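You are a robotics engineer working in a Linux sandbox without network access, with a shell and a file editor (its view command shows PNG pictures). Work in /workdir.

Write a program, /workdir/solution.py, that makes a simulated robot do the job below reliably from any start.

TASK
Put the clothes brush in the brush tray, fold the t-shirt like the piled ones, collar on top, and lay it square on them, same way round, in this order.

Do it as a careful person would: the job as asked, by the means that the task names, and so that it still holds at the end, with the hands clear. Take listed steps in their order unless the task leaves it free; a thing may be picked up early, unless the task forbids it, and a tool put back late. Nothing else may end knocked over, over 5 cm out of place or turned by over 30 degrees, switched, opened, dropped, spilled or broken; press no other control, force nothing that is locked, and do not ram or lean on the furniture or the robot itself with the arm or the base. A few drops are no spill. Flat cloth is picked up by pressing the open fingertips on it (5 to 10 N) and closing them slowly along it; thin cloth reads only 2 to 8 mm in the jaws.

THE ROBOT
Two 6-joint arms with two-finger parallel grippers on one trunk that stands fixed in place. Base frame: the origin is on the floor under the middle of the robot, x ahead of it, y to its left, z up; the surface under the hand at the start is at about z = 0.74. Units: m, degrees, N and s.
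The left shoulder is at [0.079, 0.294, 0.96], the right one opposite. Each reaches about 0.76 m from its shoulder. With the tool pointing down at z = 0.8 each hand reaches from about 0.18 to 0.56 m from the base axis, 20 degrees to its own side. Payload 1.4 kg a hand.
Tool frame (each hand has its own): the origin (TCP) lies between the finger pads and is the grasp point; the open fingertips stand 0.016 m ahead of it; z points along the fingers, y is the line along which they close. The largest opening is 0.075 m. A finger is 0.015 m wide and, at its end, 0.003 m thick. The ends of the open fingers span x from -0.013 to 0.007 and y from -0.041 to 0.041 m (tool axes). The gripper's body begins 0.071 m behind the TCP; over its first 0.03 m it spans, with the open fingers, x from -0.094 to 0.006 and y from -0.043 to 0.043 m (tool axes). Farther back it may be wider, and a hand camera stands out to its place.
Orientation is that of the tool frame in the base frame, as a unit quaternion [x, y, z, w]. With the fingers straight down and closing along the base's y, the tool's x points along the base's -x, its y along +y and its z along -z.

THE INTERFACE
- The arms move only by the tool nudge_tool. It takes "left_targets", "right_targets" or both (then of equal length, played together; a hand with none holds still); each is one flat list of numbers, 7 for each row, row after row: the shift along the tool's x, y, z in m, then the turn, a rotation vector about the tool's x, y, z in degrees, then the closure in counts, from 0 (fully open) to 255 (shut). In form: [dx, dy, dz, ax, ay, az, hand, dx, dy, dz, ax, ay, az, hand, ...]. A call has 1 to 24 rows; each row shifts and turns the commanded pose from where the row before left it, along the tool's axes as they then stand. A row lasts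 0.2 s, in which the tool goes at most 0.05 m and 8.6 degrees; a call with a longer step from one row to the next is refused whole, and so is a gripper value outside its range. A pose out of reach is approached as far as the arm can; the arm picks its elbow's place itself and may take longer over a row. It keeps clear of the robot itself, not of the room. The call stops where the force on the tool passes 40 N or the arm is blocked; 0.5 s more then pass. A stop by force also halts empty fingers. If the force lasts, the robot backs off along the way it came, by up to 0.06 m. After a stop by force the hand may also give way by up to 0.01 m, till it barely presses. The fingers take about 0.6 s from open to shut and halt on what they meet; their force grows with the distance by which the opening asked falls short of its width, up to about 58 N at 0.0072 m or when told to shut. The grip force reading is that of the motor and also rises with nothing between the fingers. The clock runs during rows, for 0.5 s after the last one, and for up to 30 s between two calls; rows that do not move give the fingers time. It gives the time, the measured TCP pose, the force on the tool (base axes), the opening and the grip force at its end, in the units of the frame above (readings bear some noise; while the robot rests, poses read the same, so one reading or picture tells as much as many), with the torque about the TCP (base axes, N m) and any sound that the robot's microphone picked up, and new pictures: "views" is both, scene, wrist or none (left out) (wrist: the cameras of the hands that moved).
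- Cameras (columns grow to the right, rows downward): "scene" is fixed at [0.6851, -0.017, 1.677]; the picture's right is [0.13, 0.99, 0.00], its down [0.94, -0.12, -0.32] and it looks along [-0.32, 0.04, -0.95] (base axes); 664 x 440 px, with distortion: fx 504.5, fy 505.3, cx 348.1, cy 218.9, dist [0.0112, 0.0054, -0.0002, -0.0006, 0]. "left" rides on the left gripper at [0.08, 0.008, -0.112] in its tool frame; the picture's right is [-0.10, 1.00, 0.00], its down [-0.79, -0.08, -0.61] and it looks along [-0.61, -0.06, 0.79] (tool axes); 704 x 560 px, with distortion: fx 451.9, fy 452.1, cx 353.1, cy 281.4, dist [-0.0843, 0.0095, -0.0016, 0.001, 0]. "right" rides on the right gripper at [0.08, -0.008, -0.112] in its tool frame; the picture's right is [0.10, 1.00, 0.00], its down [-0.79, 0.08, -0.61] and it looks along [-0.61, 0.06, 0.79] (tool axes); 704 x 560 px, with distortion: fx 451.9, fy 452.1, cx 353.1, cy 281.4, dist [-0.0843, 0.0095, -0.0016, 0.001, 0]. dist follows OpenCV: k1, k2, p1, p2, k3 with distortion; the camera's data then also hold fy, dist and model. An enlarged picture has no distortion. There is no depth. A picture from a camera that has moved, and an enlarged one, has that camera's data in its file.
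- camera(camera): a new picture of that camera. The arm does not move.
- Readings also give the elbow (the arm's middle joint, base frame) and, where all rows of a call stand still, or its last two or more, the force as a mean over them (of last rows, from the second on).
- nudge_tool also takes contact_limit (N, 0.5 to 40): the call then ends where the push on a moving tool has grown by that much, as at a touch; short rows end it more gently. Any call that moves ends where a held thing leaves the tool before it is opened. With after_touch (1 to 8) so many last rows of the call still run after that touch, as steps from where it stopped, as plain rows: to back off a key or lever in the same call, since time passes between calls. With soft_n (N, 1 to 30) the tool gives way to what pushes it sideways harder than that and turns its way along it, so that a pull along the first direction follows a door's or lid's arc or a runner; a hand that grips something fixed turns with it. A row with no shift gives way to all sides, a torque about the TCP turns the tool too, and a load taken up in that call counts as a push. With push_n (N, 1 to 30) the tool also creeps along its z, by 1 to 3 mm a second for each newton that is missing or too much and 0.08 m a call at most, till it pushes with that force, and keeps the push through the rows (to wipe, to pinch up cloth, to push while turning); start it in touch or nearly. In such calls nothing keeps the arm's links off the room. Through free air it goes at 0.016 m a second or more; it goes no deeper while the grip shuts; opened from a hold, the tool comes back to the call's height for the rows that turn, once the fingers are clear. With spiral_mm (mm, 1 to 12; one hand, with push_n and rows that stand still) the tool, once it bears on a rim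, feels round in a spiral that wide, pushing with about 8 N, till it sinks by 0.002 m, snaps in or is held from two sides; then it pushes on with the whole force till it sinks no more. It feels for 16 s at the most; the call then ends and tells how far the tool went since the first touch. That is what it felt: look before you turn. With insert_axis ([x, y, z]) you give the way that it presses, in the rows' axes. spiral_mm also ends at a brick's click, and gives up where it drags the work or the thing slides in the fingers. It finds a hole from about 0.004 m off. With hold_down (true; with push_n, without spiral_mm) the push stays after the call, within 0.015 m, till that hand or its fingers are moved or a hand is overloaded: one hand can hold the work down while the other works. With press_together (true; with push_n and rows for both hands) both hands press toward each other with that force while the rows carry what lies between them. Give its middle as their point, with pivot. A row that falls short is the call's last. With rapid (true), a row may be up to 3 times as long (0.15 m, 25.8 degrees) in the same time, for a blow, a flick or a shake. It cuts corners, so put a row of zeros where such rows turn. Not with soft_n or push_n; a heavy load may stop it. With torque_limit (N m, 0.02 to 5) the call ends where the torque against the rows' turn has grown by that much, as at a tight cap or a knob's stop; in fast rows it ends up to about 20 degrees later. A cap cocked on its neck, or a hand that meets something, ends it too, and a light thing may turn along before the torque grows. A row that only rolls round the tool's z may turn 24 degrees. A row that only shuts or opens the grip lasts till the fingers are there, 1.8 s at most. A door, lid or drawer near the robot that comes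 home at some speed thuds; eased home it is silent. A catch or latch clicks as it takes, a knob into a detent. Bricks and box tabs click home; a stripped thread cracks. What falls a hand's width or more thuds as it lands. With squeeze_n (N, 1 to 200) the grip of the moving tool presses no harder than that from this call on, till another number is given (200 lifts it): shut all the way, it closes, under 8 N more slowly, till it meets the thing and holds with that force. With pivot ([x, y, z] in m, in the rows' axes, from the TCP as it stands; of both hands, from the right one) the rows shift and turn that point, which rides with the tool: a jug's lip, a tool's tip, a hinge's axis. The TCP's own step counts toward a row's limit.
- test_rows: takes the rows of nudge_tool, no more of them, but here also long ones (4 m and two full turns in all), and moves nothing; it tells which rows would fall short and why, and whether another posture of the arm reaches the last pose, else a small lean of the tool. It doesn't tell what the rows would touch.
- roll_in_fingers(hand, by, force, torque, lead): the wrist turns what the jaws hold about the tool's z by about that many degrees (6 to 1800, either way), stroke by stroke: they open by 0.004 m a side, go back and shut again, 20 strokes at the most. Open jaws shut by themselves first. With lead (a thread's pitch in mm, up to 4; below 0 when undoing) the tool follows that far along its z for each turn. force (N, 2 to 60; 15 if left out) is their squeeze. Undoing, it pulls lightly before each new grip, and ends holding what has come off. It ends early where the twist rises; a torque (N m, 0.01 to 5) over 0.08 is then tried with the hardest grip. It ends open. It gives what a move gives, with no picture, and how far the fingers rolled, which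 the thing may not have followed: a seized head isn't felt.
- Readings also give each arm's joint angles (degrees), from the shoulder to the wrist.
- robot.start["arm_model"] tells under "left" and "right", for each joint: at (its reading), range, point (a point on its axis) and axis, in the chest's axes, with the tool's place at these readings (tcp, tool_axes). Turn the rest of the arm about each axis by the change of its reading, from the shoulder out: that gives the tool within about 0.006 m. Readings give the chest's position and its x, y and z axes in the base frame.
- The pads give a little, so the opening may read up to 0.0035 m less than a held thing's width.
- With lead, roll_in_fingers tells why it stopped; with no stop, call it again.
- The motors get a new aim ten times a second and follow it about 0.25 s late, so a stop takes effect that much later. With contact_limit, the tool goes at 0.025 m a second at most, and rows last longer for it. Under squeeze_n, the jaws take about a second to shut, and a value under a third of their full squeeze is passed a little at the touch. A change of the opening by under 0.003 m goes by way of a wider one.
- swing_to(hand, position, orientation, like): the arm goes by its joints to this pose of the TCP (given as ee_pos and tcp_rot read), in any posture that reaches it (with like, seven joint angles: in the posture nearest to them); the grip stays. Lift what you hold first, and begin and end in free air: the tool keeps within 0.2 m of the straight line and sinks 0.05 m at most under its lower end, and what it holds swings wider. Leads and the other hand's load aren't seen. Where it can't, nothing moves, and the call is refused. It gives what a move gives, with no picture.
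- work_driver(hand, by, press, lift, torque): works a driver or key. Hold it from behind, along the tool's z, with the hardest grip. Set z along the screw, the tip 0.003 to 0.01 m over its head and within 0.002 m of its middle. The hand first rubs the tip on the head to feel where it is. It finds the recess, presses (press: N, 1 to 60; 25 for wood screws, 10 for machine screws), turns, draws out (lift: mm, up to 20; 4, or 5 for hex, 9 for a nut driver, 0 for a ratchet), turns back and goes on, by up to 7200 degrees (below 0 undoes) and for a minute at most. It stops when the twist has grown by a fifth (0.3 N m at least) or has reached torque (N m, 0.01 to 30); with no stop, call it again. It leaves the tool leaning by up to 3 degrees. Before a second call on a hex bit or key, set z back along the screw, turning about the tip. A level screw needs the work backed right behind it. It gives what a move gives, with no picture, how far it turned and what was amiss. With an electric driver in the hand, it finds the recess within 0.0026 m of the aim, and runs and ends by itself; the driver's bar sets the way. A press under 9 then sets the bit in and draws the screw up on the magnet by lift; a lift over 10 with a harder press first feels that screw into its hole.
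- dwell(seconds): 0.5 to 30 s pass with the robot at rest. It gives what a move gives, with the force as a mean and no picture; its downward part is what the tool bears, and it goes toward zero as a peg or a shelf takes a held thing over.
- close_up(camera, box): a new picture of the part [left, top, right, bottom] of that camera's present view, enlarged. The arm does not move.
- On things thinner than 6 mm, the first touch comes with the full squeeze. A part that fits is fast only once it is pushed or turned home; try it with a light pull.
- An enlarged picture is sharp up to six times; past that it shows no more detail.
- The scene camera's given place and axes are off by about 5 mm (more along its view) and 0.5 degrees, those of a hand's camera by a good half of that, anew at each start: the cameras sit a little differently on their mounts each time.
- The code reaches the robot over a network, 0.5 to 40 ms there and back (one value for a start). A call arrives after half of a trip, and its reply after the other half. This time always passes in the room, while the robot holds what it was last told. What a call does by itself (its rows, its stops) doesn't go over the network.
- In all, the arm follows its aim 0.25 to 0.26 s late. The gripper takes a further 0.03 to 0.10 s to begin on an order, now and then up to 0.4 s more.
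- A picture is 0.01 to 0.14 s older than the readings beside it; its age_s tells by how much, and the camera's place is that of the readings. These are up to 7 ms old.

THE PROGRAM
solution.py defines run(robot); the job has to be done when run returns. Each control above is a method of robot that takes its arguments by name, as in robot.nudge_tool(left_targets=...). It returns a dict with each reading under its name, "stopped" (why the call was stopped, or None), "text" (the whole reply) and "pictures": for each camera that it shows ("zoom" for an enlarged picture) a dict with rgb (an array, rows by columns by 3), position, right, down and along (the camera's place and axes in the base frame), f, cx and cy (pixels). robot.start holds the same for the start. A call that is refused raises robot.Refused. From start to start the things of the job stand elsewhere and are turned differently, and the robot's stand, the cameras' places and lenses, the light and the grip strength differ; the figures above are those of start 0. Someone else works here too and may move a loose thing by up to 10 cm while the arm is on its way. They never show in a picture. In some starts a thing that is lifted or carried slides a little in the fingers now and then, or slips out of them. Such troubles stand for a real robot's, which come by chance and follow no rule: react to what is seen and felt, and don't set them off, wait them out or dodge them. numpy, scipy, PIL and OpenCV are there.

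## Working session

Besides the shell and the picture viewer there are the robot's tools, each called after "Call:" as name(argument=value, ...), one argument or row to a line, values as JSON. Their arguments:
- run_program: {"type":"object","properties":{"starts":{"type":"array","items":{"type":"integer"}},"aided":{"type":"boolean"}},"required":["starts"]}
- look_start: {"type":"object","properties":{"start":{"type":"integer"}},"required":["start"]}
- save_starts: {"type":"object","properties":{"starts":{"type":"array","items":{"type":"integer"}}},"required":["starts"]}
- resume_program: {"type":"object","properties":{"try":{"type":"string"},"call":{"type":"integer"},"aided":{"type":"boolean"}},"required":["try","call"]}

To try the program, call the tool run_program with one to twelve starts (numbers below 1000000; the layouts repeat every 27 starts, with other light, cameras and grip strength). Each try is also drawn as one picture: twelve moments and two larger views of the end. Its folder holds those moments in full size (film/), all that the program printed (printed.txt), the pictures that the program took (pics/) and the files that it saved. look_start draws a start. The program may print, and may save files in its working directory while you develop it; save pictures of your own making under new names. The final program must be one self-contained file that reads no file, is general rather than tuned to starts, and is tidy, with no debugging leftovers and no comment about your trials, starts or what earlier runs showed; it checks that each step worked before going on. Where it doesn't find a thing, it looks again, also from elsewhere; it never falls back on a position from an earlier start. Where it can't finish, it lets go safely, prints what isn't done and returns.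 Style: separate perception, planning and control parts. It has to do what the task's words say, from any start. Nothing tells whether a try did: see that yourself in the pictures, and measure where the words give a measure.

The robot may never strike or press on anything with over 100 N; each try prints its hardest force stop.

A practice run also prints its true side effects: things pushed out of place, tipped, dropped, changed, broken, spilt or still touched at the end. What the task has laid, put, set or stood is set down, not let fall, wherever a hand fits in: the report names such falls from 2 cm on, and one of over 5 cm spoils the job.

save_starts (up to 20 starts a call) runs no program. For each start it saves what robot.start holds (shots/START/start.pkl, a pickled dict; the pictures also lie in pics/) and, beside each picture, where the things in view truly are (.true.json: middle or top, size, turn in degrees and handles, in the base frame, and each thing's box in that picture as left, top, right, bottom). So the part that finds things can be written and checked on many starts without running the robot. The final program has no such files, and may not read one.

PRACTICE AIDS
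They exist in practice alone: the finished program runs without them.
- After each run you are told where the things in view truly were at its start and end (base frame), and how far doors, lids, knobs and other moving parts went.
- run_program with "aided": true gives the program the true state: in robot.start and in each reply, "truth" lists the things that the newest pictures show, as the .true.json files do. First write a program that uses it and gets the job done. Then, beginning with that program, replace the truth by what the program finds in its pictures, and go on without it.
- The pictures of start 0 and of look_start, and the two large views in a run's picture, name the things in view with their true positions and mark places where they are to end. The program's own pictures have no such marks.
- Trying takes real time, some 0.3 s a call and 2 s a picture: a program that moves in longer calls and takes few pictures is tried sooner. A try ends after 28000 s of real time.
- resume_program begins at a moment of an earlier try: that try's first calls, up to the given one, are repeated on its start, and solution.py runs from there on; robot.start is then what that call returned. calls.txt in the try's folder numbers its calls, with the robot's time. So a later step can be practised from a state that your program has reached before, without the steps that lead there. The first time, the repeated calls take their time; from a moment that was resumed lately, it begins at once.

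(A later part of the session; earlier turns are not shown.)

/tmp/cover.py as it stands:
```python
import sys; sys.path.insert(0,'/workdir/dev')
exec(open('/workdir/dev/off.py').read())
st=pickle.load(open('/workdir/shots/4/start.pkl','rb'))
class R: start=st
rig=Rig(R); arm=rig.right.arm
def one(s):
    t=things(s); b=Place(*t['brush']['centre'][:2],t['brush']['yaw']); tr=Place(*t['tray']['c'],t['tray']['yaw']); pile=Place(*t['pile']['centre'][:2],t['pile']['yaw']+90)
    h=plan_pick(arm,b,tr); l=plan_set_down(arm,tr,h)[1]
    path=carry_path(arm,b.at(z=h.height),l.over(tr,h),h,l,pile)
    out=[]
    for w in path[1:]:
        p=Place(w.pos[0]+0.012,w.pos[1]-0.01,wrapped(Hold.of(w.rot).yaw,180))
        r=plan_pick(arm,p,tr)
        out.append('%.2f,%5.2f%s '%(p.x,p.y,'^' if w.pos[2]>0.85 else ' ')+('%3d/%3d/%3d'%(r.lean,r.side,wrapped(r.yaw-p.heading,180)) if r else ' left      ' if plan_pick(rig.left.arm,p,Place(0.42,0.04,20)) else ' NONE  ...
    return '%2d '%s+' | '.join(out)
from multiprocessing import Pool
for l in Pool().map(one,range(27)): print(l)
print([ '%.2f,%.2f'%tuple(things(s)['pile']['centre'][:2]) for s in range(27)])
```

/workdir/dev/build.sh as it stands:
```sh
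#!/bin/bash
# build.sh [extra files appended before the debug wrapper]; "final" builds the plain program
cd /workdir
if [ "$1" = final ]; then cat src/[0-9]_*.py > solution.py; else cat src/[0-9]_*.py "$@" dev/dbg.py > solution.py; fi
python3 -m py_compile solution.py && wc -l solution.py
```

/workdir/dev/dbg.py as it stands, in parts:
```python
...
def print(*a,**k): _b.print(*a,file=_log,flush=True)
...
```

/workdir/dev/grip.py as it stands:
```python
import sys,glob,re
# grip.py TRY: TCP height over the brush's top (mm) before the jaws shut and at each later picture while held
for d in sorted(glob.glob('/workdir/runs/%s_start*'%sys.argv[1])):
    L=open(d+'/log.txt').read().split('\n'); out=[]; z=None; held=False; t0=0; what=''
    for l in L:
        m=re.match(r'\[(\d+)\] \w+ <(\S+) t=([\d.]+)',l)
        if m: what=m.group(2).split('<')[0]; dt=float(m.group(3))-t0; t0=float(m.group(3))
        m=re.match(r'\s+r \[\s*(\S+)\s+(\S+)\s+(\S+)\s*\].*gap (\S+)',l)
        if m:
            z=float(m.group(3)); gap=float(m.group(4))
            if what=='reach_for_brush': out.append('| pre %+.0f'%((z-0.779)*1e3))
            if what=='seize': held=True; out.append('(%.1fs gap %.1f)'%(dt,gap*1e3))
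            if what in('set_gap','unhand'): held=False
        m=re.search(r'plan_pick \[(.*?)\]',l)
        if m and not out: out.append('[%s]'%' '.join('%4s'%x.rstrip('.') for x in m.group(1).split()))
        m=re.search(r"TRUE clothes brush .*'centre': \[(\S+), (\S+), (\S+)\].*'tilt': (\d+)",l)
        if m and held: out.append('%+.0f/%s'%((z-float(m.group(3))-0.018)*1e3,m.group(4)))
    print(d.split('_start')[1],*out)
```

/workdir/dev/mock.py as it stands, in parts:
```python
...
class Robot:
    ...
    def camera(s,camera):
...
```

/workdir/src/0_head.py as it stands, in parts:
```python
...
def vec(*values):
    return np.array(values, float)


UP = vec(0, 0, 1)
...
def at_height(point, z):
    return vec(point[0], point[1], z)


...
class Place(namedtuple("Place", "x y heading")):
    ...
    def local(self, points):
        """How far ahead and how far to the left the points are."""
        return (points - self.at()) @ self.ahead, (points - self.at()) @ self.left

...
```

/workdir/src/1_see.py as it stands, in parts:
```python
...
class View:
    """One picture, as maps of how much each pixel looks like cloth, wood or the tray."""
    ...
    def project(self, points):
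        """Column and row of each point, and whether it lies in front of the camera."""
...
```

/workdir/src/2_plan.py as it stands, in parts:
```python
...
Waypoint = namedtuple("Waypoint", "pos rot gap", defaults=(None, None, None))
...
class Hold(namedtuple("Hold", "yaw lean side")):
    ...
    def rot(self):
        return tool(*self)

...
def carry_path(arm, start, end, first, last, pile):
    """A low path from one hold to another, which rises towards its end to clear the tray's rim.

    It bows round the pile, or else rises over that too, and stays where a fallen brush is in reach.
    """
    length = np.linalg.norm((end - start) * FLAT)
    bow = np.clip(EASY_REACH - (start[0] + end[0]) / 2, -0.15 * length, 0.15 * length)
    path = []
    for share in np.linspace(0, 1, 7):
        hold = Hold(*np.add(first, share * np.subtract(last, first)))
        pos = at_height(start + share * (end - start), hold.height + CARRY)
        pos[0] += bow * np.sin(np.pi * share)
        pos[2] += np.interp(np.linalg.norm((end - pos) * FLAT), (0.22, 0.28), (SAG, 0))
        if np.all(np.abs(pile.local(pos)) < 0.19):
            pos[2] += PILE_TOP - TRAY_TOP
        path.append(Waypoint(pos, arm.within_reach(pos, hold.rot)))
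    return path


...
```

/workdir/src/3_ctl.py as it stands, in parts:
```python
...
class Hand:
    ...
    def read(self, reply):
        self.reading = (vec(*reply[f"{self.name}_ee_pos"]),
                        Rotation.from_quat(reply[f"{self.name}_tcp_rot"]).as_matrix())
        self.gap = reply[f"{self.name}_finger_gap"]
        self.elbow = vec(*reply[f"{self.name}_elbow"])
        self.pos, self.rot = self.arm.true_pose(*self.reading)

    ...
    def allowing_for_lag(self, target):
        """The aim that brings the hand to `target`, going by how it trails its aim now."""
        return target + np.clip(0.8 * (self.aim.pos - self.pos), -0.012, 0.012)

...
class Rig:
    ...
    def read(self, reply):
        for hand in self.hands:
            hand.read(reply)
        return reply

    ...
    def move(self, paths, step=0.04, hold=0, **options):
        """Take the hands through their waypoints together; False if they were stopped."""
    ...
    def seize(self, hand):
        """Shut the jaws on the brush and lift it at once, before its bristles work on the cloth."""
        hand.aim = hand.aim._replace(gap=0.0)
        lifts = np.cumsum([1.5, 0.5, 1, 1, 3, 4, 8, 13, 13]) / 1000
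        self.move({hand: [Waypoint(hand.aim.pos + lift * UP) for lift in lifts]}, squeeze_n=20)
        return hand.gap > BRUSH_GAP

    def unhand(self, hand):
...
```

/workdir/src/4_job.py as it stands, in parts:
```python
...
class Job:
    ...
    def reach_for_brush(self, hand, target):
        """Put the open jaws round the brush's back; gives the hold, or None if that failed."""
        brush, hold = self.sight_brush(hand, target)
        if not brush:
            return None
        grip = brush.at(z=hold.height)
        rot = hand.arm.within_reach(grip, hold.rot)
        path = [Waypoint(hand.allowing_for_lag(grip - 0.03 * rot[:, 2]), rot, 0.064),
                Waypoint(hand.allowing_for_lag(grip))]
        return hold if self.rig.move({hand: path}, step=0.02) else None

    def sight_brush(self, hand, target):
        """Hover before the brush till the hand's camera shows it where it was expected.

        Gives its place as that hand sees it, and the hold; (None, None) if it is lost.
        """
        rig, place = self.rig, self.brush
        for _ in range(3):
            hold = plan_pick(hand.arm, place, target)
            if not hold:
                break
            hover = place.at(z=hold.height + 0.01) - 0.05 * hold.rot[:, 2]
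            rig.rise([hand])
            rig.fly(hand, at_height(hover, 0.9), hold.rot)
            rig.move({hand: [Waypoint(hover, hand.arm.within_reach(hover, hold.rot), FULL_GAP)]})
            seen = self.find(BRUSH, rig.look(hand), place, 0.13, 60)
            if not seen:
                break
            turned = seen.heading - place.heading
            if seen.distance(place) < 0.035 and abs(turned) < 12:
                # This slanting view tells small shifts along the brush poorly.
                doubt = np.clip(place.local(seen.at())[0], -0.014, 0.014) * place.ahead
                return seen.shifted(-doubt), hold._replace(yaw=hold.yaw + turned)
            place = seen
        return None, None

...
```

Call:
run_program(
  starts=[193,166,169,132,156,162,141,146,179,194,168,186],
  aided=true,
)

```text
start 193: the program ran to its end; ended at 37 s after 39 calls; force stops 0; side effects: none; picture: runs/060_start193/film.png
truly, at the start (base frame, m): clothes brush middle [0.52, 0.09, 0.761], turned -25.0 degrees; brush tray top [0.721, -0.203, 0.744], turned -82.0 degrees; purple t-shirt middle [0.519, 0.19, 0.742], its own corners (two of the hem, then the upper outer ends) [[0.259, 0.008, 0.742], [0.259, 0.372, 0.743], [0.646, 0.465, 0.743], [0.646, -0.085, 0.743]], the middle of its top edge [0.743, 0.19, 0.742], 100% lying open; folded purple t-shirt middle [0.378, -0.247, 0.792], turned -90.0 degrees; folded purple t-shirt middle [0.378, -0.246, 0.771], turned -88.0 degrees; folded purple t-shirt middle [0.382, -0.253, 0.75], turned -91.0 degrees
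truly, at the end (base frame, m): clothes brush middle [0.738, -0.189, 0.761], turned -76.0 degrees; brush tray top [0.721, -0.203, 0.744], turned -82.0 degrees; purple t-shirt middle [0.519, 0.19, 0.742], its own corners (two of the hem, then the upper outer ends) [[0.259, 0.008, 0.742], [0.259, 0.372, 0.742], [0.646, 0.464, 0.742], [0.646, -0.085, 0.742]], the middle of its top edge [0.743, 0.19, 0.742], 100% lying open; folded purple t-shirt middle [0.378, -0.247, 0.792], turned -90.0 degrees; folded purple t-shirt middle [0.378, -0.246, 0.771], turned -88.0 degrees; folded purple t-shirt middle [0.382, -0.253, 0.75], turned -91.0 degrees

start 166: the program ran to its end; ended at 34 s after 39 calls; force stops 0; side effects: none; picture: runs/060_start166/film.png
truly, at the start (base frame, m): clothes brush middle [0.52, 0.09, 0.761], turned -25.0 degrees; brush tray top [0.721, -0.203, 0.744], turned -82.0 degrees; purple t-shirt middle [0.519, 0.19, 0.742], its own corners (two of the hem, then the upper outer ends) [[0.259, 0.008, 0.742], [0.259, 0.372, 0.743], [0.646, 0.465, 0.743], [0.646, -0.085, 0.743]], the middle of its top edge [0.743, 0.19, 0.742], 100% lying open; folded purple t-shirt middle [0.378, -0.247, 0.792], turned -90.0 degrees; folded purple t-shirt middle [0.378, -0.246, 0.771], turned -88.0 degrees; folded purple t-shirt middle [0.382, -0.253, 0.75], turned -91.0 degrees
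truly, at the end (base frame, m): clothes brush middle [0.738, -0.194, 0.761], turned -80.0 degrees; brush tray top [0.72, -0.203, 0.744], turned -82.0 degrees; purple t-shirt middle [0.519, 0.19, 0.742], its own corners (two of the hem, then the upper outer ends) [[0.259, 0.008, 0.742], [0.259, 0.372, 0.742], [0.646, 0.465, 0.742], [0.646, -0.085, 0.743]], the middle of its top edge [0.743, 0.19, 0.742], 100% lying open; folded purple t-shirt middle [0.378, -0.247, 0.792], turned -90.0 degrees; folded purple t-shirt middle [0.378, -0.246, 0.771], turned -88.0 degrees; folded purple t-shirt middle [0.382, -0.253, 0.75], turned -91.0 degrees

start 169: the program ran to its end; ended at 50 s after 51 calls; force stops 0; side effects: none; picture: runs/060_start169/film.png
truly, at the start (base frame, m): clothes brush middle [0.517, 0.097, 0.761], turned -12.0 degrees; brush tray top [0.658, -0.208, 0.744], turned -121.0 degrees; purple t-shirt middle [0.519, 0.19, 0.742], its own corners (two of the hem, then the upper outer ends) [[0.259, 0.008, 0.742], [0.259, 0.372, 0.743], [0.646, 0.465, 0.743], [0.646, -0.085, 0.743]], the middle of its top edge [0.743, 0.19, 0.742], 100% lying open; folded purple t-shirt middle [0.383, -0.24, 0.792], turned -88.0 degrees; folded purple t-shirt middle [0.384, -0.238, 0.771], turned -87.0 degrees; folded purple t-shirt middle [0.388, -0.245, 0.75], turned -90.0 degrees
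truly, at the end (base frame, m): clothes brush middle [0.655, -0.207, 0.761], turned 59.0 degrees; brush tray top [0.658, -0.208, 0.744], turned -121.0 degrees; purple t-shirt middle [0.519, 0.19, 0.742], its own corners (two of the hem, then the upper outer ends) [[0.262, 0.006, 0.742], [0.259, 0.371, 0.742], [0.646, 0.465, 0.742], [0.645, -0.084, 0.743]], the middle of its top edge [0.743, 0.19, 0.742], 100% lying open; folded purple t-shirt middle [0.383, -0.24, 0.792], turned -88.0 degrees; folded purple t-shirt middle [0.384, -0.238, 0.771], turned -87.0 degrees; folded purple t-shirt middle [0.388, -0.245, 0.75], turned -90.0 degrees

start 132: the program ran to its end; ended at 34 s after 39 calls; force stops 0; side effects: none; picture: runs/060_start132/film.png
truly, at the start (base frame, m): clothes brush middle [0.52, 0.09, 0.761], turned -25.0 degrees; brush tray top [0.629, -0.244, 0.744], turned -82.0 degrees; purple t-shirt middle [0.519, 0.19, 0.742], its own corners (two of the hem, then the upper outer ends) [[0.259, 0.008, 0.742], [0.259, 0.372, 0.743], [0.646, 0.465, 0.743], [0.646, -0.085, 0.743]], the middle of its top edge [0.743, 0.19, 0.742], 100% lying open; folded purple t-shirt middle [0.384, -0.266, 0.792], turned -90.0 degrees; folded purple t-shirt middle [0.384, -0.264, 0.771], turned -89.0 degrees; folded purple t-shirt middle [0.387, -0.272, 0.75], turned -91.0 degrees; brush tray middle [0.629, -0.244, 0.752], turned -82.0 degrees
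truly, at the end (base frame, m): clothes brush middle [0.633, -0.234, 0.761], turned -83.0 degrees; brush tray top [0.629, -0.244, 0.744], turned -82.0 degrees; purple t-shirt middle [0.52, 0.19, 0.742], its own corners (two of the hem, then the upper outer ends) [[0.263, 0.006, 0.742], [0.259, 0.371, 0.742], [0.646, 0.465, 0.742], [0.645, -0.084, 0.742]], the middle of its top edge [0.743, 0.19, 0.742], 100% lying open; folded purple t-shirt middle [0.384, -0.266, 0.792], turned -90.0 degrees; folded purple t-shirt middle [0.384, -0.264, 0.771], turned -89.0 degrees; folded purple t-shirt middle [0.387, -0.272, 0.75], turned -91.0 degrees

start 156: the program ran to its end; ended at 35 s after 39 calls; force stops 0; side effects: none; picture: runs/060_start156/film.png
truly, at the start (base frame, m): clothes brush middle [0.468, 0.157, 0.761], turned -9.0 degrees; brush tray top [0.556, -0.198, 0.744], turned -83.0 degrees; purple t-shirt middle [0.469, 0.24, 0.742], its own corners (two of the hem, then the upper outer ends) [[0.209, 0.058, 0.742], [0.209, 0.422, 0.743], [0.596, 0.515, 0.743], [0.596, -0.035, 0.743]], the middle of its top edge [0.693, 0.24, 0.742], 100% lying open; folded purple t-shirt middle [0.328, -0.216, 0.792], turned -92.0 degrees; folded purple t-shirt middle [0.325, -0.217, 0.771], turned -91.0 degrees; folded purple t-shirt middle [0.331, -0.225, 0.75], turned -94.0 degrees; brush tray middle [0.556, -0.198, 0.752], turned -83.0 degrees
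truly, at the end (base frame, m): clothes brush middle [0.559, -0.196, 0.761], turned -82.0 degrees; brush tray top [0.558, -0.198, 0.744], turned -82.0 degrees; purple t-shirt middle [0.469, 0.24, 0.742], its own corners (two of the hem, then the upper outer ends) [[0.209, 0.058, 0.742], [0.209, 0.422, 0.742], [0.596, 0.515, 0.742], [0.596, -0.035, 0.742]], the middle of its top edge [0.693, 0.24, 0.742], 100% lying open; folded purple t-shirt middle [0.328, -0.216, 0.792], turned -92.0 degrees; folded purple t-shirt middle [0.325, -0.217, 0.771], turned -91.0 degrees; folded purple t-shirt middle [0.331, -0.225, 0.75], turned -94.0 degrees

start 162: the program ran to its end; ended at 35 s after 39 calls; force stops 0; side effects: none; picture: runs/060_start162/film.png
truly, at the start (base frame, m): clothes brush middle [0.47, 0.14, 0.761], turned -25.0 degrees; brush tray top [0.613, -0.196, 0.744], turned -108.0 degrees; purple t-shirt middle [0.469, 0.24, 0.742], its own corners (two of the hem, then the upper outer ends) [[0.209, 0.058, 0.742], [0.209, 0.422, 0.743], [0.596, 0.515, 0.743], [0.596, -0.035, 0.743]], the middle of its top edge [0.693, 0.24, 0.742], 100% lying open; folded purple t-shirt middle [0.334, -0.216, 0.792], turned -90.0 degrees; folded purple t-shirt middle [0.334, -0.214, 0.771], turned -89.0 degrees; folded purple t-shirt middle [0.337, -0.222, 0.75], turned -91.0 degrees; brush tray middle [0.613, -0.196, 0.752], turned -108.0 degrees
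truly, at the end (base frame, m): clothes brush middle [0.624, -0.196, 0.761], turned -108.0 degrees; brush tray top [0.613, -0.196, 0.744], turned -108.0 degrees; purple t-shirt middle [0.469, 0.24, 0.742], its own corners (two of the hem, then the upper outer ends) [[0.209, 0.058, 0.742], [0.209, 0.422, 0.742], [0.596, 0.515, 0.742], [0.596, -0.035, 0.742]], the middle of its top edge [0.693, 0.24, 0.742], 100% lying open; folded purple t-shirt middle [0.334, -0.216, 0.792], turned -90.0 degrees; folded purple t-shirt middle [0.334, -0.214, 0.771], turned -89.0 degrees; folded purple t-shirt middle [0.337, -0.222, 0.75], turned -91.0 degrees

start 141: the program ran to its end; ended at 40 s after 39 calls; force stops 0; side effects: none; picture: runs/060_start141/film.png
truly, at the start (base frame, m): clothes brush middle [0.47, 0.04, 0.761], turned -25.0 degrees; brush tray top [0.574, -0.296, 0.744], turned -81.0 degrees; purple t-shirt middle [0.469, 0.14, 0.742], its own corners (two of the hem, then the upper outer ends) [[0.209, -0.042, 0.742], [0.209, 0.322, 0.743], [0.596, 0.415, 0.743], [0.596, -0.135, 0.743]], the middle of its top edge [0.693, 0.14, 0.742], 100% lying open; folded purple t-shirt middle [0.333, -0.331, 0.792], turned -92.0 degrees; folded purple t-shirt middle [0.33, -0.332, 0.771], turned -91.0 degrees; folded purple t-shirt middle [0.336, -0.339, 0.75], turned -94.0 degrees; brush tray middle [0.574, -0.296, 0.752], turned -81.0 degrees
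truly, at the end (base frame, m): clothes brush middle [0.568, -0.301, 0.761], turned 99.0 degrees; brush tray top [0.574, -0.296, 0.744], turned -81.0 degrees; purple t-shirt middle [0.469, 0.14, 0.742], its own corners (two of the hem, then the upper outer ends) [[0.209, -0.042, 0.742], [0.209, 0.322, 0.742], [0.596, 0.415, 0.742], [0.596, -0.135, 0.742]], the middle of its top edge [0.693, 0.14, 0.742], 100% lying open; folded purple t-shirt middle [0.333, -0.331, 0.792], turned -92.0 degrees; folded purple t-shirt middle [0.33, -0.332, 0.771], turned -91.0 degrees; folded purple t-shirt middle [0.336, -0.339, 0.75], turned -94.0 degrees

start 146: the program ran to its end; ended at 34 s after 39 calls; force stops 0; side effects: none; picture: runs/060_start146/film.png
truly, at the start (base frame, m): clothes brush middle [0.462, 0.094, 0.761], turned -26.0 degrees; brush tray top [0.587, -0.259, 0.744], turned -108.0 degrees; purple t-shirt middle [0.469, 0.19, 0.742], its own corners (two of the hem, then the upper outer ends) [[0.209, 0.008, 0.742], [0.209, 0.372, 0.743], [0.596, 0.465, 0.743], [0.596, -0.085, 0.743]], the middle of its top edge [0.693, 0.19, 0.742], 100% lying open; folded purple t-shirt middle [0.334, -0.263, 0.792], turned -91.0 degrees; folded purple t-shirt middle [0.332, -0.263, 0.771], turned -90.0 degrees; folded purple t-shirt middle [0.337, -0.271, 0.75], turned -93.0 degrees; brush tray middle [0.587, -0.259, 0.752], turned -108.0 degrees
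truly, at the end (base frame, m): clothes brush middle [0.577, -0.265, 0.761], turned 72.0 degrees; brush tray top [0.587, -0.259, 0.744], turned -108.0 degrees; purple t-shirt middle [0.469, 0.19, 0.742], its own corners (two of the hem, then the upper outer ends) [[0.209, 0.008, 0.742], [0.209, 0.372, 0.742], [0.596, 0.465, 0.742], [0.596, -0.085, 0.742]], the middle of its top edge [0.693, 0.19, 0.742], 100% lying open; folded purple t-shirt middle [0.334, -0.263, 0.792], turned -91.0 degrees; folded purple t-shirt middle [0.332, -0.263, 0.771], turned -90.0 degrees; folded purple t-shirt middle [0.337, -0.271, 0.75], turned -93.0 degrees

start 179: the program ran to its end; ended at 34 s after 39 calls; force stops 0; side effects: none; picture: runs/060_start179/film.png
truly, at the start (base frame, m): clothes brush middle [0.47, 0.04, 0.761], turned -25.0 degrees; brush tray top [0.644, -0.334, 0.744], turned -93.0 degrees; purple t-shirt middle [0.469, 0.14, 0.742], its own corners (two of the hem, then the upper outer ends) [[0.209, -0.042, 0.742], [0.209, 0.322, 0.743], [0.596, 0.415, 0.743], [0.596, -0.135, 0.743]], the middle of its top edge [0.693, 0.14, 0.742], 100% lying open; folded purple t-shirt middle [0.331, -0.301, 0.792], turned -89.0 degrees; folded purple t-shirt middle [0.332, -0.299, 0.771], turned -88.0 degrees; folded purple t-shirt middle [0.335, -0.307, 0.75], turned -90.0 degrees; brush tray middle [0.644, -0.334, 0.752], turned -93.0 degrees
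truly, at the end (base frame, m): clothes brush middle [0.647, -0.339, 0.761], turned -92.0 degrees; brush tray top [0.644, -0.334, 0.744], turned -93.0 degrees; purple t-shirt middle [0.469, 0.14, 0.742], its own corners (two of the hem, then the upper outer ends) [[0.209, -0.042, 0.742], [0.209, 0.322, 0.743], [0.596, 0.415, 0.743], [0.596, -0.134, 0.743]], the middle of its top edge [0.693, 0.14, 0.742], 100% lying open; folded purple t-shirt middle [0.331, -0.301, 0.792], turned -89.0 degrees; folded purple t-shirt middle [0.332, -0.299, 0.771], turned -88.0 degrees; folded purple t-shirt middle [0.335, -0.307, 0.75], turned -90.0 degrees

start 194: the program ran to its end; ended at 36 s after 39 calls; force stops 0; side effects: none; picture: runs/060_start194/film.png
truly, at the start (base frame, m): clothes brush middle [0.464, 0.153, 0.761], turned 2.0 degrees; brush tray top [0.603, -0.209, 0.744], turned -98.0 degrees; purple t-shirt middle [0.469, 0.24, 0.742], its own corners (two of the hem, then the upper outer ends) [[0.209, 0.058, 0.742], [0.209, 0.422, 0.743], [0.596, 0.515, 0.743], [0.596, -0.035, 0.743]], the middle of its top edge [0.693, 0.24, 0.742], 100% lying open; folded purple t-shirt middle [0.333, -0.22, 0.792], turned -91.0 degrees; folded purple t-shirt middle [0.331, -0.22, 0.771], turned -90.0 degrees; folded purple t-shirt middle [0.336, -0.227, 0.75], turned -92.0 degrees; brush tray middle [0.603, -0.209, 0.752], turned -98.0 degrees
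truly, at the end (base frame, m): clothes brush middle [0.605, -0.205, 0.761], turned -87.0 degrees; brush tray top [0.603, -0.209, 0.744], turned -98.0 degrees; purple t-shirt middle [0.469, 0.24, 0.742], its own corners (two of the hem, then the upper outer ends) [[0.209, 0.058, 0.742], [0.209, 0.422, 0.743], [0.596, 0.515, 0.742], [0.596, -0.035, 0.742]], the middle of its top edge [0.693, 0.24, 0.742], 100% lying open; folded purple t-shirt middle [0.333, -0.22, 0.792], turned -91.0 degrees; folded purple t-shirt middle [0.331, -0.22, 0.771], turned -90.0 degrees; folded purple t-shirt middle [0.336, -0.227, 0.75], turned -92.0 degrees

start 168: the program ran to its end; ended at 35 s after 39 calls; force stops 0; side effects: none; picture: runs/060_start168/film.png
truly, at the start (base frame, m): clothes brush middle [0.47, 0.04, 0.761], turned -25.0 degrees; brush tray top [0.574, -0.296, 0.744], turned -81.0 degrees; purple t-shirt middle [0.469, 0.14, 0.742], its own corners (two of the hem, then the upper outer ends) [[0.209, -0.042, 0.742], [0.209, 0.322, 0.743], [0.596, 0.415, 0.743], [0.596, -0.135, 0.743]], the middle of its top edge [0.693, 0.14, 0.742], 100% lying open; folded purple t-shirt middle [0.333, -0.331, 0.792], turned -92.0 degrees; folded purple t-shirt middle [0.33, -0.332, 0.771], turned -91.0 degrees; folded purple t-shirt middle [0.336, -0.339, 0.75], turned -94.0 degrees; brush tray middle [0.574, -0.296, 0.752], turned -81.0 degrees
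truly, at the end (base frame, m): clothes brush middle [0.574, -0.294, 0.761], turned -80.0 degrees; brush tray top [0.574, -0.296, 0.744], turned -81.0 degrees; purple t-shirt middle [0.469, 0.14, 0.742], its own corners (two of the hem, then the upper outer ends) [[0.209, -0.042, 0.742], [0.209, 0.322, 0.742], [0.596, 0.415, 0.742], [0.596, -0.135, 0.742]], the middle of its top edge [0.693, 0.14, 0.742], 100% lying open; folded purple t-shirt middle [0.333, -0.331, 0.792], turned -92.0 degrees; folded purple t-shirt middle [0.33, -0.332, 0.771], turned -91.0 degrees; folded purple t-shirt middle [0.336, -0.339, 0.75], turned -94.0 degrees

start 186: the program ran to its end; ended at 33 s after 39 calls; force stops 0; side effects: none; picture: runs/060_start186/film.png
truly, at the start (base frame, m): clothes brush middle [0.52, 0.09, 0.761], turned -25.0 degrees; brush tray top [0.629, -0.244, 0.744], turned -82.0 degrees; purple t-shirt middle [0.519, 0.19, 0.742], its own corners (two of the hem, then the upper outer ends) [[0.259, 0.008, 0.742], [0.259, 0.372, 0.743], [0.646, 0.465, 0.743], [0.646, -0.085, 0.743]], the middle of its top edge [0.743, 0.19, 0.742], 100% lying open; folded purple t-shirt middle [0.384, -0.266, 0.792], turned -90.0 degrees; folded purple t-shirt middle [0.384, -0.264, 0.771], turned -89.0 degrees; folded purple t-shirt middle [0.387, -0.272, 0.75], turned -91.0 degrees
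truly, at the end (base frame, m): clothes brush middle [0.632, -0.236, 0.761], turned -79.0 degrees; brush tray top [0.631, -0.243, 0.744], turned -82.0 degrees; purple t-shirt middle [0.52, 0.19, 0.742], its own corners (two of the hem, then the upper outer ends) [[0.267, 0.003, 0.742], [0.259, 0.368, 0.742], [0.646, 0.465, 0.742], [0.645, -0.083, 0.742]], the middle of its top edge [0.743, 0.19, 0.742], 100% lying open; folded purple t-shirt middle [0.384, -0.266, 0.792], turned -90.0 degrees; folded purple t-shirt middle [0.384, -0.264, 0.771], turned -89.0 degrees; folded purple t-shirt middle [0.387, -0.272, 0.75], turned -91.0 degrees
```

```bash
cd /workdir; python3 dev/grip.py 060; grep -v -E 'fit TRAY' runs/060_start169/log.txt | sed -n '/^\[2[45]\]/,/<unhand/p' | cut -c1-220 | sed -e "s/'corners'.*//" | head -24
```

```text
132 [ -25   30   12] | pre -2 (2.9s gap 44.6) -2/1 -5/1
141 [ 155    0    0] | pre -9 (2.4s gap 41.6) -10/16 -11/2
146 [ -26   30    4] | pre -8 (2.3s gap 42.1) -2/6 -7/7
156 [  -9   30   16] | pre -1 (2.4s gap 45.9) +3/5 +0/7
162 [ 154    0  -20] | pre -3 (2.3s gap 44.9) +0/1 -3/2
166 [ 156    0  -20] | pre -3 (2.3s gap 44.7) +0/9 -1/20
168 [ 156    0    0] | pre -9 (2.3s gap 41.6) +12/1 +13/6
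169 [ -11   30    8] | pre -2 (2.5s gap 44.4) | pre -7 (2.3s gap 42.0) -6/6 +7/12
179 [ -26    0   12] | pre -6 (2.3s gap 43.8) -6/5 -9/10
186 [ -26   30   12] | pre +0 (2.5s gap 43.9) -4/3 -8/4
193 [ -25   20   20] | pre -3 (2.5s gap 45.3) +4/6 +2/16
194 [   2   30   12] | pre -6 (2.4s gap 44.1) -5/13 -9/14
[24] cam right <sight_brush<reach_for_brush<carry_brush
     fit BRUSH (0.513 0.097 -11.1) -> (0.512 0.105 -11.6) 0.98
[25] nudge <reach_for_brush<carry_brush<stow_brush t=19.7 real=38 
       r [0.521 0.112 0.777] e[3 2 7] a1 F[-8 -4  4] gap 0.0636
[26] nudge <seize<carry_brush<stow_brush t=22.2 real=55 
       r [0.519 0.109 0.811] e[ 1 -1 -5] a0 F[-3 -3 -1] gap 0.0444
[27] nudge <carry_brush<stow_brush<experiment t=24.8 real=63 stopped in row 7 (right hand): the held thing left the tool; the commanded pose is now the measured one
       r [ 0.574 -0.05   0.875] e[ 4 -1  2] a1 F[4 2 1] gap 0.0265 stopped in row 7 (right hand): the held thing left the tool; the commanded pose is now the measured one
[28] nudge <set_gap<unhand<carry_brush t=26.7 real=64 
```

```bash
cd /workdir; python3 - <<'EOF'
p='/workdir/src/2_plan.py'; s=open(p).read()
s=s.replace('''        if np.all(np.abs(pile.local(pos)) < 0.19):
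''','''        if np.linalg.norm(np.maximum(np.abs(pile.local(pos)) - 0.11, 0)) < 0.075:
''')
open(p,'w').write(s)
p='/workdir/src/4_job.py'; s=open(p).read()
old=s[s.index("        path = [Waypoint(hand.allowing_for_lag(grip - 0.03"):s.index("    def sight_brush")]
s=s.replace(old,'''        for short in (0.02, 0.0):
            pos = hand.allowing_for_lag(grip - short * rot[:, 2])
            if not self.rig.move({hand: [Waypoint(pos, rot, 0.064)]}, step=0.02):
                return None
        return hold

''')
open(p,'w').write(s)
p='/workdir/src/3_ctl.py'; s=open(p).read()
s=s.replace('''        hand.aim = hand.aim._replace(gap=0.0)
        lifts = np.cumsum([1.5, 0.5, 1, 1, 3, 4, 8, 13, 13]) / 1000
        self.move({hand: [Waypoint(hand.aim.pos + lift * UP) for lift in lifts]}, squeeze_n=20)
''','''        hand.aim = hand.aim._replace(gap=0.0)
        start = at_height(hand.aim.pos, max(hand.aim.pos[2], hand.pos[2]))
        lifts = np.cumsum([1.5, 0.5, 0.5, 0.5, 2, 5, 9, 13, 13]) / 1000
        self.move({hand: [Waypoint(start + lift * UP) for lift in lifts]}, squeeze_n=20)
''')
open(p,'w').write(s)
EOF
python3 /tmp/cover.py | egrep '\^|NONE|left'; sed -i "s/if what=='reach_for_brush': out.append('| pre %+.0f'%((z-0.779)\*1e3))/if what=='reach_for_brush' and z<0.784: out.append('| pre %+.0f'%((z-0.779)*1e3))/" dev/grip.py; dev/build.sh /tmp/x_brush.py
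```

```text
 4 0.54, 0.03   20/ 16/  0 | 0.56,-0.02   20/ 12/  0 | 0.58,-0.07   20/-20/  0 | 0.62,-0.12   20/ 16/  0 | 0.67,-0.17   30/ 24/  0 | 0.73,-0.21   NONE      
1408 solution.py
```

Call:
run_program(
  starts=[193,166,169,132,156,162,186,168],
  aided=true,
)

```text
start 193: the program ran to its end; ended at 36 s after 40 calls; force stops 0; side effects: none; picture: runs/061_start193/film.png
truly, at the start (base frame, m): clothes brush middle [0.52, 0.09, 0.761], turned -25.0 degrees; brush tray top [0.721, -0.203, 0.744], turned -82.0 degrees; purple t-shirt middle [0.519, 0.19, 0.742], its own corners (two of the hem, then the upper outer ends) [[0.259, 0.008, 0.742], [0.259, 0.372, 0.743], [0.646, 0.465, 0.743], [0.646, -0.085, 0.743]], the middle of its top edge [0.743, 0.19, 0.742], 100% lying open; folded purple t-shirt middle [0.378, -0.247, 0.792], turned -90.0 degrees; folded purple t-shirt middle [0.378, -0.246, 0.771], turned -88.0 degrees; folded purple t-shirt middle [0.382, -0.253, 0.75], turned -91.0 degrees
truly, at the end (base frame, m): clothes brush middle [0.74, -0.193, 0.761], turned -77.0 degrees; brush tray top [0.721, -0.203, 0.744], turned -82.0 degrees; purple t-shirt middle [0.519, 0.19, 0.742], its own corners (two of the hem, then the upper outer ends) [[0.26, 0.007, 0.742], [0.259, 0.372, 0.742], [0.646, 0.465, 0.742], [0.646, -0.084, 0.742]], the middle of its top edge [0.743, 0.19, 0.742], 100% lying open; folded purple t-shirt middle [0.378, -0.247, 0.792], turned -90.0 degrees; folded purple t-shirt middle [0.378, -0.246, 0.771], turned -88.0 degrees; folded purple t-shirt middle [0.382, -0.253, 0.75], turned -91.0 degrees

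start 166: the program ran to its end; ended at 35 s after 40 calls; force stops 0; side effects: none; picture: runs/061_start166/film.png
truly, at the start (base frame, m): clothes brush middle [0.52, 0.09, 0.761], turned -25.0 degrees; brush tray top [0.721, -0.203, 0.744], turned -82.0 degrees; purple t-shirt middle [0.519, 0.19, 0.742], its own corners (two of the hem, then the upper outer ends) [[0.259, 0.008, 0.742], [0.259, 0.372, 0.743], [0.646, 0.465, 0.743], [0.646, -0.085, 0.743]], the middle of its top edge [0.743, 0.19, 0.742], 100% lying open; folded purple t-shirt middle [0.378, -0.247, 0.792], turned -90.0 degrees; folded purple t-shirt middle [0.378, -0.246, 0.771], turned -88.0 degrees; folded purple t-shirt middle [0.382, -0.253, 0.75], turned -91.0 degrees
truly, at the end (base frame, m): clothes brush middle [0.738, -0.197, 0.761], turned -79.0 degrees; brush tray top [0.721, -0.203, 0.744], turned -82.0 degrees; purple t-shirt middle [0.519, 0.19, 0.742], its own corners (two of the hem, then the upper outer ends) [[0.26, 0.007, 0.742], [0.259, 0.372, 0.742], [0.646, 0.465, 0.742], [0.645, -0.084, 0.742]], the middle of its top edge [0.743, 0.19, 0.742], 100% lying open; folded purple t-shirt middle [0.378, -0.247, 0.792], turned -90.0 degrees; folded purple t-shirt middle [0.378, -0.246, 0.771], turned -88.0 degrees; folded purple t-shirt middle [0.382, -0.253, 0.75], turned -91.0 degrees

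start 169: the program ran to its end; ended at 35 s after 40 calls; force stops 0; side effects: none; picture: runs/061_start169/film.png
truly, at the start (base frame, m): clothes brush middle [0.517, 0.097, 0.761], turned -12.0 degrees; brush tray top [0.658, -0.208, 0.744], turned -121.0 degrees; purple t-shirt middle [0.519, 0.19, 0.742], its own corners (two of the hem, then the upper outer ends) [[0.259, 0.008, 0.742], [0.259, 0.372, 0.743], [0.646, 0.465, 0.743], [0.646, -0.085, 0.743]], the middle of its top edge [0.743, 0.19, 0.742], 100% lying open; folded purple t-shirt middle [0.383, -0.24, 0.792], turned -88.0 degrees; folded purple t-shirt middle [0.384, -0.238, 0.771], turned -87.0 degrees; folded purple t-shirt middle [0.388, -0.245, 0.75], turned -90.0 degrees
truly, at the end (base frame, m): clothes brush middle [0.655, -0.21, 0.761], turned 48.0 degrees; brush tray top [0.658, -0.208, 0.744], turned -121.0 degrees; purple t-shirt middle [0.519, 0.19, 0.742], its own corners (two of the hem, then the upper outer ends) [[0.259, 0.008, 0.742], [0.259, 0.372, 0.742], [0.646, 0.465, 0.742], [0.645, -0.084, 0.742]], the middle of its top edge [0.743, 0.19, 0.742], 100% lying open; folded purple t-shirt middle [0.383, -0.24, 0.792], turned -88.0 degrees; folded purple t-shirt middle [0.384, -0.238, 0.771], turned -87.0 degrees; folded purple t-shirt middle [0.388, -0.245, 0.75], turned -90.0 degrees

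start 132: the program ran to its end; ended at 36 s after 40 calls; force stops 0; side effects: none; picture: runs/061_start132/film.png
truly, at the start (base frame, m): clothes brush middle [0.52, 0.09, 0.761], turned -25.0 degrees; brush tray top [0.629, -0.244, 0.744], turned -82.0 degrees; purple t-shirt middle [0.519, 0.19, 0.742], its own corners (two of the hem, then the upper outer ends) [[0.259, 0.008, 0.742], [0.259, 0.372, 0.743], [0.646, 0.465, 0.743], [0.646, -0.085, 0.743]], the middle of its top edge [0.743, 0.19, 0.742], 100% lying open; folded purple t-shirt middle [0.384, -0.266, 0.792], turned -90.0 degrees; folded purple t-shirt middle [0.384, -0.264, 0.771], turned -89.0 degrees; folded purple t-shirt middle [0.387, -0.272, 0.75], turned -91.0 degrees; brush tray middle [0.629, -0.244, 0.752], turned -82.0 degrees
truly, at the end (base frame, m): clothes brush middle [0.635, -0.238, 0.761], turned -83.0 degrees; brush tray top [0.633, -0.243, 0.744], turned -82.0 degrees; purple t-shirt middle [0.52, 0.19, 0.742], its own corners (two of the hem, then the upper outer ends) [[0.267, 0.004, 0.742], [0.259, 0.369, 0.742], [0.646, 0.465, 0.742], [0.645, -0.084, 0.742]], the middle of its top edge [0.743, 0.19, 0.742], 100% lying open; folded purple t-shirt middle [0.384, -0.266, 0.792], turned -90.0 degrees; folded purple t-shirt middle [0.384, -0.264, 0.771], turned -89.0 degrees; folded purple t-shirt middle [0.387, -0.272, 0.75], turned -91.0 degrees

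start 156: the program ran to its end; ended at 34 s after 40 calls; force stops 0; side effects: none; picture: runs/061_start156/film.png
truly, at the start (base frame, m): clothes brush middle [0.468, 0.157, 0.761], turned -9.0 degrees; brush tray top [0.556, -0.198, 0.744], turned -83.0 degrees; purple t-shirt middle [0.469, 0.24, 0.742], its own corners (two of the hem, then the upper outer ends) [[0.209, 0.058, 0.742], [0.209, 0.422, 0.743], [0.596, 0.515, 0.743], [0.596, -0.035, 0.743]], the middle of its top edge [0.693, 0.24, 0.742], 100% lying open; folded purple t-shirt middle [0.328, -0.216, 0.792], turned -92.0 degrees; folded purple t-shirt middle [0.325, -0.217, 0.771], turned -91.0 degrees; folded purple t-shirt middle [0.331, -0.225, 0.75], turned -94.0 degrees; brush tray middle [0.556, -0.198, 0.752], turned -83.0 degrees
truly, at the end (base frame, m): clothes brush middle [0.559, -0.197, 0.761], turned -84.0 degrees; brush tray top [0.557, -0.198, 0.744], turned -83.0 degrees; purple t-shirt middle [0.47, 0.24, 0.742], its own corners (two of the hem, then the upper outer ends) [[0.214, 0.056, 0.742], [0.209, 0.421, 0.743], [0.596, 0.515, 0.742], [0.593, -0.033, 0.742]], the middle of its top edge [0.693, 0.24, 0.742], 100% lying open; folded purple t-shirt middle [0.328, -0.216, 0.792], turned -92.0 degrees; folded purple t-shirt middle [0.325, -0.217, 0.771], turned -91.0 degrees; folded purple t-shirt middle [0.331, -0.225, 0.75], turned -94.0 degrees

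start 162: the program ran to its end; ended at 36 s after 40 calls; force stops 0; side effects: none; picture: runs/061_start162/film.png
truly, at the start (base frame, m): clothes brush middle [0.47, 0.14, 0.761], turned -25.0 degrees; brush tray top [0.613, -0.196, 0.744], turned -108.0 degrees; purple t-shirt middle [0.469, 0.24, 0.742], its own corners (two of the hem, then the upper outer ends) [[0.209, 0.058, 0.742], [0.209, 0.422, 0.743], [0.596, 0.515, 0.743], [0.596, -0.035, 0.743]], the middle of its top edge [0.693, 0.24, 0.742], 100% lying open; folded purple t-shirt middle [0.334, -0.216, 0.792], turned -90.0 degrees; folded purple t-shirt middle [0.334, -0.214, 0.771], turned -89.0 degrees; folded purple t-shirt middle [0.337, -0.222, 0.75], turned -91.0 degrees; brush tray middle [0.613, -0.196, 0.752], turned -108.0 degrees
truly, at the end (base frame, m): clothes brush middle [0.615, -0.201, 0.761], turned -112.0 degrees; brush tray top [0.613, -0.196, 0.744], turned -108.0 degrees; purple t-shirt middle [0.469, 0.24, 0.742], its own corners (two of the hem, then the upper outer ends) [[0.21, 0.057, 0.742], [0.209, 0.422, 0.742], [0.596, 0.515, 0.742], [0.596, -0.034, 0.742]], the middle of its top edge [0.693, 0.24, 0.742], 100% lying open; folded purple t-shirt middle [0.334, -0.216, 0.792], turned -90.0 degrees; folded purple t-shirt middle [0.334, -0.214, 0.771], turned -89.0 degrees; folded purple t-shirt middle [0.337, -0.222, 0.75], turned -91.0 degrees

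start 186: the program ran to its end; ended at 35 s after 40 calls; force stops 0; side effects: none; picture: runs/061_start186/film.png
truly, at the start (base frame, m): clothes brush middle [0.52, 0.09, 0.761], turned -25.0 degrees; brush tray top [0.629, -0.244, 0.744], turned -82.0 degrees; purple t-shirt middle [0.519, 0.19, 0.742], its own corners (two of the hem, then the upper outer ends) [[0.259, 0.008, 0.742], [0.259, 0.372, 0.743], [0.646, 0.465, 0.743], [0.646, -0.085, 0.743]], the middle of its top edge [0.743, 0.19, 0.742], 100% lying open; folded purple t-shirt middle [0.384, -0.266, 0.792], turned -90.0 degrees; folded purple t-shirt middle [0.384, -0.264, 0.771], turned -89.0 degrees; folded purple t-shirt middle [0.387, -0.272, 0.75], turned -91.0 degrees
truly, at the end (base frame, m): clothes brush middle [0.621, -0.236, 0.761], turned -83.0 degrees; brush tray top [0.629, -0.244, 0.744], turned -82.0 degrees; purple t-shirt middle [0.52, 0.19, 0.742], its own corners (two of the hem, then the upper outer ends) [[0.263, 0.006, 0.742], [0.259, 0.371, 0.742], [0.646, 0.465, 0.742], [0.645, -0.084, 0.742]], the middle of its top edge [0.743, 0.19, 0.742], 100% lying open; folded purple t-shirt middle [0.384, -0.266, 0.792], turned -90.0 degrees; folded purple t-shirt middle [0.384, -0.264, 0.771], turned -89.0 degrees; folded purple t-shirt middle [0.387, -0.272, 0.75], turned -91.0 degrees

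start 168: the program ran to its end; ended at 39 s after 40 calls; force stops 0; side effects: none; picture: runs/061_start168/film.png
truly, at the start (base frame, m): clothes brush middle [0.47, 0.04, 0.761], turned -25.0 degrees; brush tray top [0.574, -0.296, 0.744], turned -81.0 degrees; purple t-shirt middle [0.469, 0.14, 0.742], its own corners (two of the hem, then the upper outer ends) [[0.209, -0.042, 0.742], [0.209, 0.322, 0.743], [0.596, 0.415, 0.743], [0.596, -0.135, 0.743]], the middle of its top edge [0.693, 0.14, 0.742], 100% lying open; folded purple t-shirt middle [0.333, -0.331, 0.792], turned -92.0 degrees; folded purple t-shirt middle [0.33, -0.332, 0.771], turned -91.0 degrees; folded purple t-shirt middle [0.336, -0.339, 0.75], turned -94.0 degrees; brush tray middle [0.574, -0.296, 0.752], turned -81.0 degrees
truly, at the end (base frame, m): clothes brush middle [0.572, -0.288, 0.761], turned 99.0 degrees; brush tray top [0.574, -0.296, 0.744], turned -81.0 degrees; purple t-shirt middle [0.469, 0.14, 0.742], its own corners (two of the hem, then the upper outer ends) [[0.209, -0.042, 0.742], [0.209, 0.322, 0.743], [0.596, 0.415, 0.742], [0.596, -0.135, 0.743]], the middle of its top edge [0.693, 0.14, 0.742], 100% lying open; folded purple t-shirt middle [0.333, -0.331, 0.792], turned -92.0 degrees; folded purple t-shirt middle [0.33, -0.332, 0.771], turned -91.0 degrees; folded purple t-shirt middle [0.336, -0.339, 0.75], turned -94.0 degrees
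```

```bash
cd /workdir; python3 dev/grip.py 061; grep -h -A1 '<reach_for_brush<carry' runs/061_start*/log.txt | grep ' r \[' | grep -v 'gap 0.07'
```

```text
132 [ -25   30   12] | pre -4 (2.3s gap 44.0) -3/9 -2/12
156 [  -8   30   16] | pre -3 (2.6s gap 43.8) -4/0 -6/4
162 [ 155    0  -20] | pre -5 (2.3s gap 44.6) -7/6 -9/6
166 [ 156    0  -20] | pre -4 (2.3s gap 43.6) -5/15 -6/25
168 [ 155    0    0] | pre -7 (2.3s gap 41.8) -5/18 -4/6
169 [ -11   30    8] | pre -7 (2.5s gap 43.4) -0/4 +10/10
186 [ 154    0  -12] | pre -2 (2.5s gap 43.7) -3/2 -6/6
193 [ -25   20   20] | pre -5 (2.3s gap 44.7) +0/9 +0/20
       r [0.517 0.11  0.793] e[1 3 3] a1 F[-6 -6  1] gap 0.0639
       r [0.52  0.102 0.775] e[-2  1  6] a0 F[-2 -2  6] gap 0.0638
       r [0.463 0.167 0.793] e[1 3 3] a1 F[-6 -6  2] gap 0.0641
       r [0.467 0.162 0.776] e[-1  1  5] a0 F[-6 -5  6] gap 0.0641
       r [0.469 0.142 0.794] e[ 0 -1  1] a0 F[-6 -8  1] gap 0.0642
       r [0.467 0.144 0.774] e[ 0 -2  1] a1 F[-4 -5  1] gap 0.0642
       r [0.519 0.085 0.794] e[-1 -2  2] a1 F[-7 -6  1] gap 0.0642
       r [0.519 0.089 0.775] e[-1 -2  2] a1 F[-7 -6  1] gap 0.0642
       r [0.468 0.049 0.789] e[-1 -2  2] a1 F[-7 -6  1] gap 0.0641
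       r [0.468 0.048 0.772] e[-1 -1  5] a1 F[0 0 1] gap 0.0641
       r [0.508 0.109 0.789] e[0 1 1] a1 F[-6 -6  2] gap 0.064
       r [0.512 0.1   0.772] e[-2 -4  2] a1 F[-1  0  1] gap 0.064
       r [0.522 0.098 0.79 ] e[-2 -2  0] a1 F[-7 -7  0] gap 0.064
       r [0.527 0.103 0.777] e[ 1 -2  5] a0 F[-6 -6  7] gap 0.0643
       r [0.522 0.093 0.794] e[0 3 2] a1 F[-7 -4  1] gap 0.064
       r [0.523 0.09  0.774] e[-1 -1  2] a1 F[-8 -6  2] gap 0.064
```

```bash
cd /workdir; for s in 132 156 186; do grep -E '^\[2[4-7]\]|fit BRUSH|calibrate' runs/061_start$s/log.txt | cut -c1-200; done; cat > /tmp/x_peek.py <<'EOF'
def experiment(robot):
    s=robot.start
    print({k:s[k] for k in s if k.startswith('right_')})
    r=robot.r.camera(camera='right'); print([ (t['name'],t.get('centre'),t.get('yaw'),t.get('tilt')) for t in r.get('truth') or [] if 'clothes brush' in t['name']])
    r=robot.r.camera(camera='scene'); v=View(r['pictures']['scene'],np.eye(4),[]); c,w,_=v.project(vec(*s['right_ee_pos'])[None])
    robot.r.close_up(camera='scene',box=[int(c[0]-70),int(w[0]-55),int(c[0]+70),int(w[0]+55)])
EOF
dev/build.sh /tmp/x_peek.py
```

```text
[4] cam scene <calibrate<survey<experiment
[5] swing <fly<calibrate<survey t=4.6 real=5 
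[6] cam left <calibrate<survey<experiment
[7] swing <fly<calibrate<survey t=5.8 real=7 
[8] cam left <calibrate<survey<experiment
[9] swing <fly<calibrate<survey t=7.3 real=9 
[10] cam left <calibrate<survey<experiment
[11] swing <fly<park<calibrate t=8.7 real=12 
[12] swing <fly<calibrate<survey t=10.6 real=14 
[13] cam right <calibrate<survey<experiment
[14] swing <fly<calibrate<survey t=11.6 real=18 
[15] cam right <calibrate<survey<experiment
[16] swing <fly<calibrate<survey t=12.8 real=20 
[17] cam right <calibrate<survey<experiment
[18] swing <fly<park<calibrate t=14.3 real=25 
      calibrate [-0.285 -0.169 -0.037  0.001 -0.001  0.     4.598  1.755  0.578  0.    -0.003 -0.005  0.068  0.12   0.062 -0.     0.002 -0.005]
     fit BRUSH (0.480 0.100 0.0) -> (0.517 0.093 -25.0) 1.00
[24] cam right <sight_brush<reach_for_brush<carry_brush
     fit BRUSH (0.517 0.093 -25.0) -> (0.532 0.098 -25.5) 0.95
[25] nudge <reach_for_brush<carry_brush<stow_brush t=19.5 real=43 
[26] nudge <reach_for_brush<carry_brush<stow_brush t=20.5 real=56 
[27] nudge <seize<carry_brush<stow_brush t=22.8 real=110 
     fit BRUSH (0.520 -0.060 0.0) -> (0.633 -0.232 -81.8) 0.99
[4] cam scene <calibrate<survey<experiment
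[5] swing <fly<calibrate<survey t=4.6 real=5 
[6] cam left <calibrate<survey<experiment
[7] swing <fly<calibrate<survey t=5.8 real=7 
[8] cam left <calibrate<survey<experiment
[9] swing <fly<calibrate<survey t=7.1 real=10 
[10] cam left <calibrate<survey<experiment
[11] swing <fly<park<calibrate t=8.5 real=12 
[12] swing <fly<calibrate<survey t=10.5 real=15 
[13] cam right <calibrate<survey<experiment
[14] swing <fly<calibrate<survey t=11.5 real=18 
[15] cam right <calibrate<survey<experiment
[16] swing <fly<calibrate<survey t=12.7 real=20 
[17] cam right <calibrate<survey<experiment
[18] swing <fly<park<calibrate t=14.3 real=24 
      calibrate [ 0.588 -1.586  2.641  0.003 -0.001 -0.001  1.031 -0.354 -3.16   0.     0.005  0.003 -0.528  0.385 -0.226 -0.002 -0.002 -0.007]
     fit BRUSH (0.480 0.100 0.0) -> (0.468 0.161 -8.2) 0.97
[24] cam right <sight_brush<reach_for_brush<carry_brush
     fit BRUSH (0.468 0.161 -8.2) -> (0.474 0.163 -9.7) 0.79
[25] nudge <reach_for_brush<carry_brush<stow_brush t=19.4 real=36 
[26] nudge <reach_for_brush<carry_brush<stow_brush t=20.4 real=44 
[27] nudge <seize<carry_brush<stow_brush t=23.0 real=83 
     fit BRUSH (0.520 -0.060 0.0) -> (0.559 -0.190 -83.7) 1.00
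[4] cam scene <calibrate<survey<experiment
[5] swing <fly<calibrate<survey t=4.8 real=5 
[6] cam left <calibrate<survey<experiment
[7] swing <fly<calibrate<survey t=5.9 real=7 
[8] cam left <calibrate<survey<experiment
[9] swing <fly<calibrate<survey t=7.4 real=10 
[10] cam left <calibrate<survey<experiment
[11] swing <fly<park<calibrate t=8.7 real=13 
[12] swing <fly<calibrate<survey t=10.6 real=15 
[13] cam right <calibrate<survey<experiment
[14] swing <fly<calibrate<survey t=11.6 real=18 
[15] cam right <calibrate<survey<experiment
[16] swing <fly<calibrate<survey t=12.8 real=21 
[17] cam right <calibrate<survey<experiment
[18] swing <fly<park<calibrate t=14.3 real=25 
      calibrate [-0.881 -0.17   0.036 -0.    -0.002 -0.     5.727  1.958  0.442 -0.002  0.    -0.003  0.022 -0.169  0.11   0.001  0.001  0.008]
     fit BRUSH (0.480 0.100 0.0) -> (0.518 0.088 -25.6) 0.82
[24] cam right <sight_brush<reach_for_brush<carry_brush
     fit BRUSH (0.518 0.088 -25.6) -> (0.512 0.109 -25.8) 0.87
[25] nudge <reach_for_brush<carry_brush<stow_brush t=19.5 real=37 
[26] nudge <reach_for_brush<carry_brush<stow_brush t=20.2 real=45 
[27] nudge <seize<carry_brush<stow_brush t=22.7 real=89 
     fit BRUSH (0.520 -0.060 0.0) -> (0.615 -0.234 -83.8) 0.82
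1409 solution.py
```

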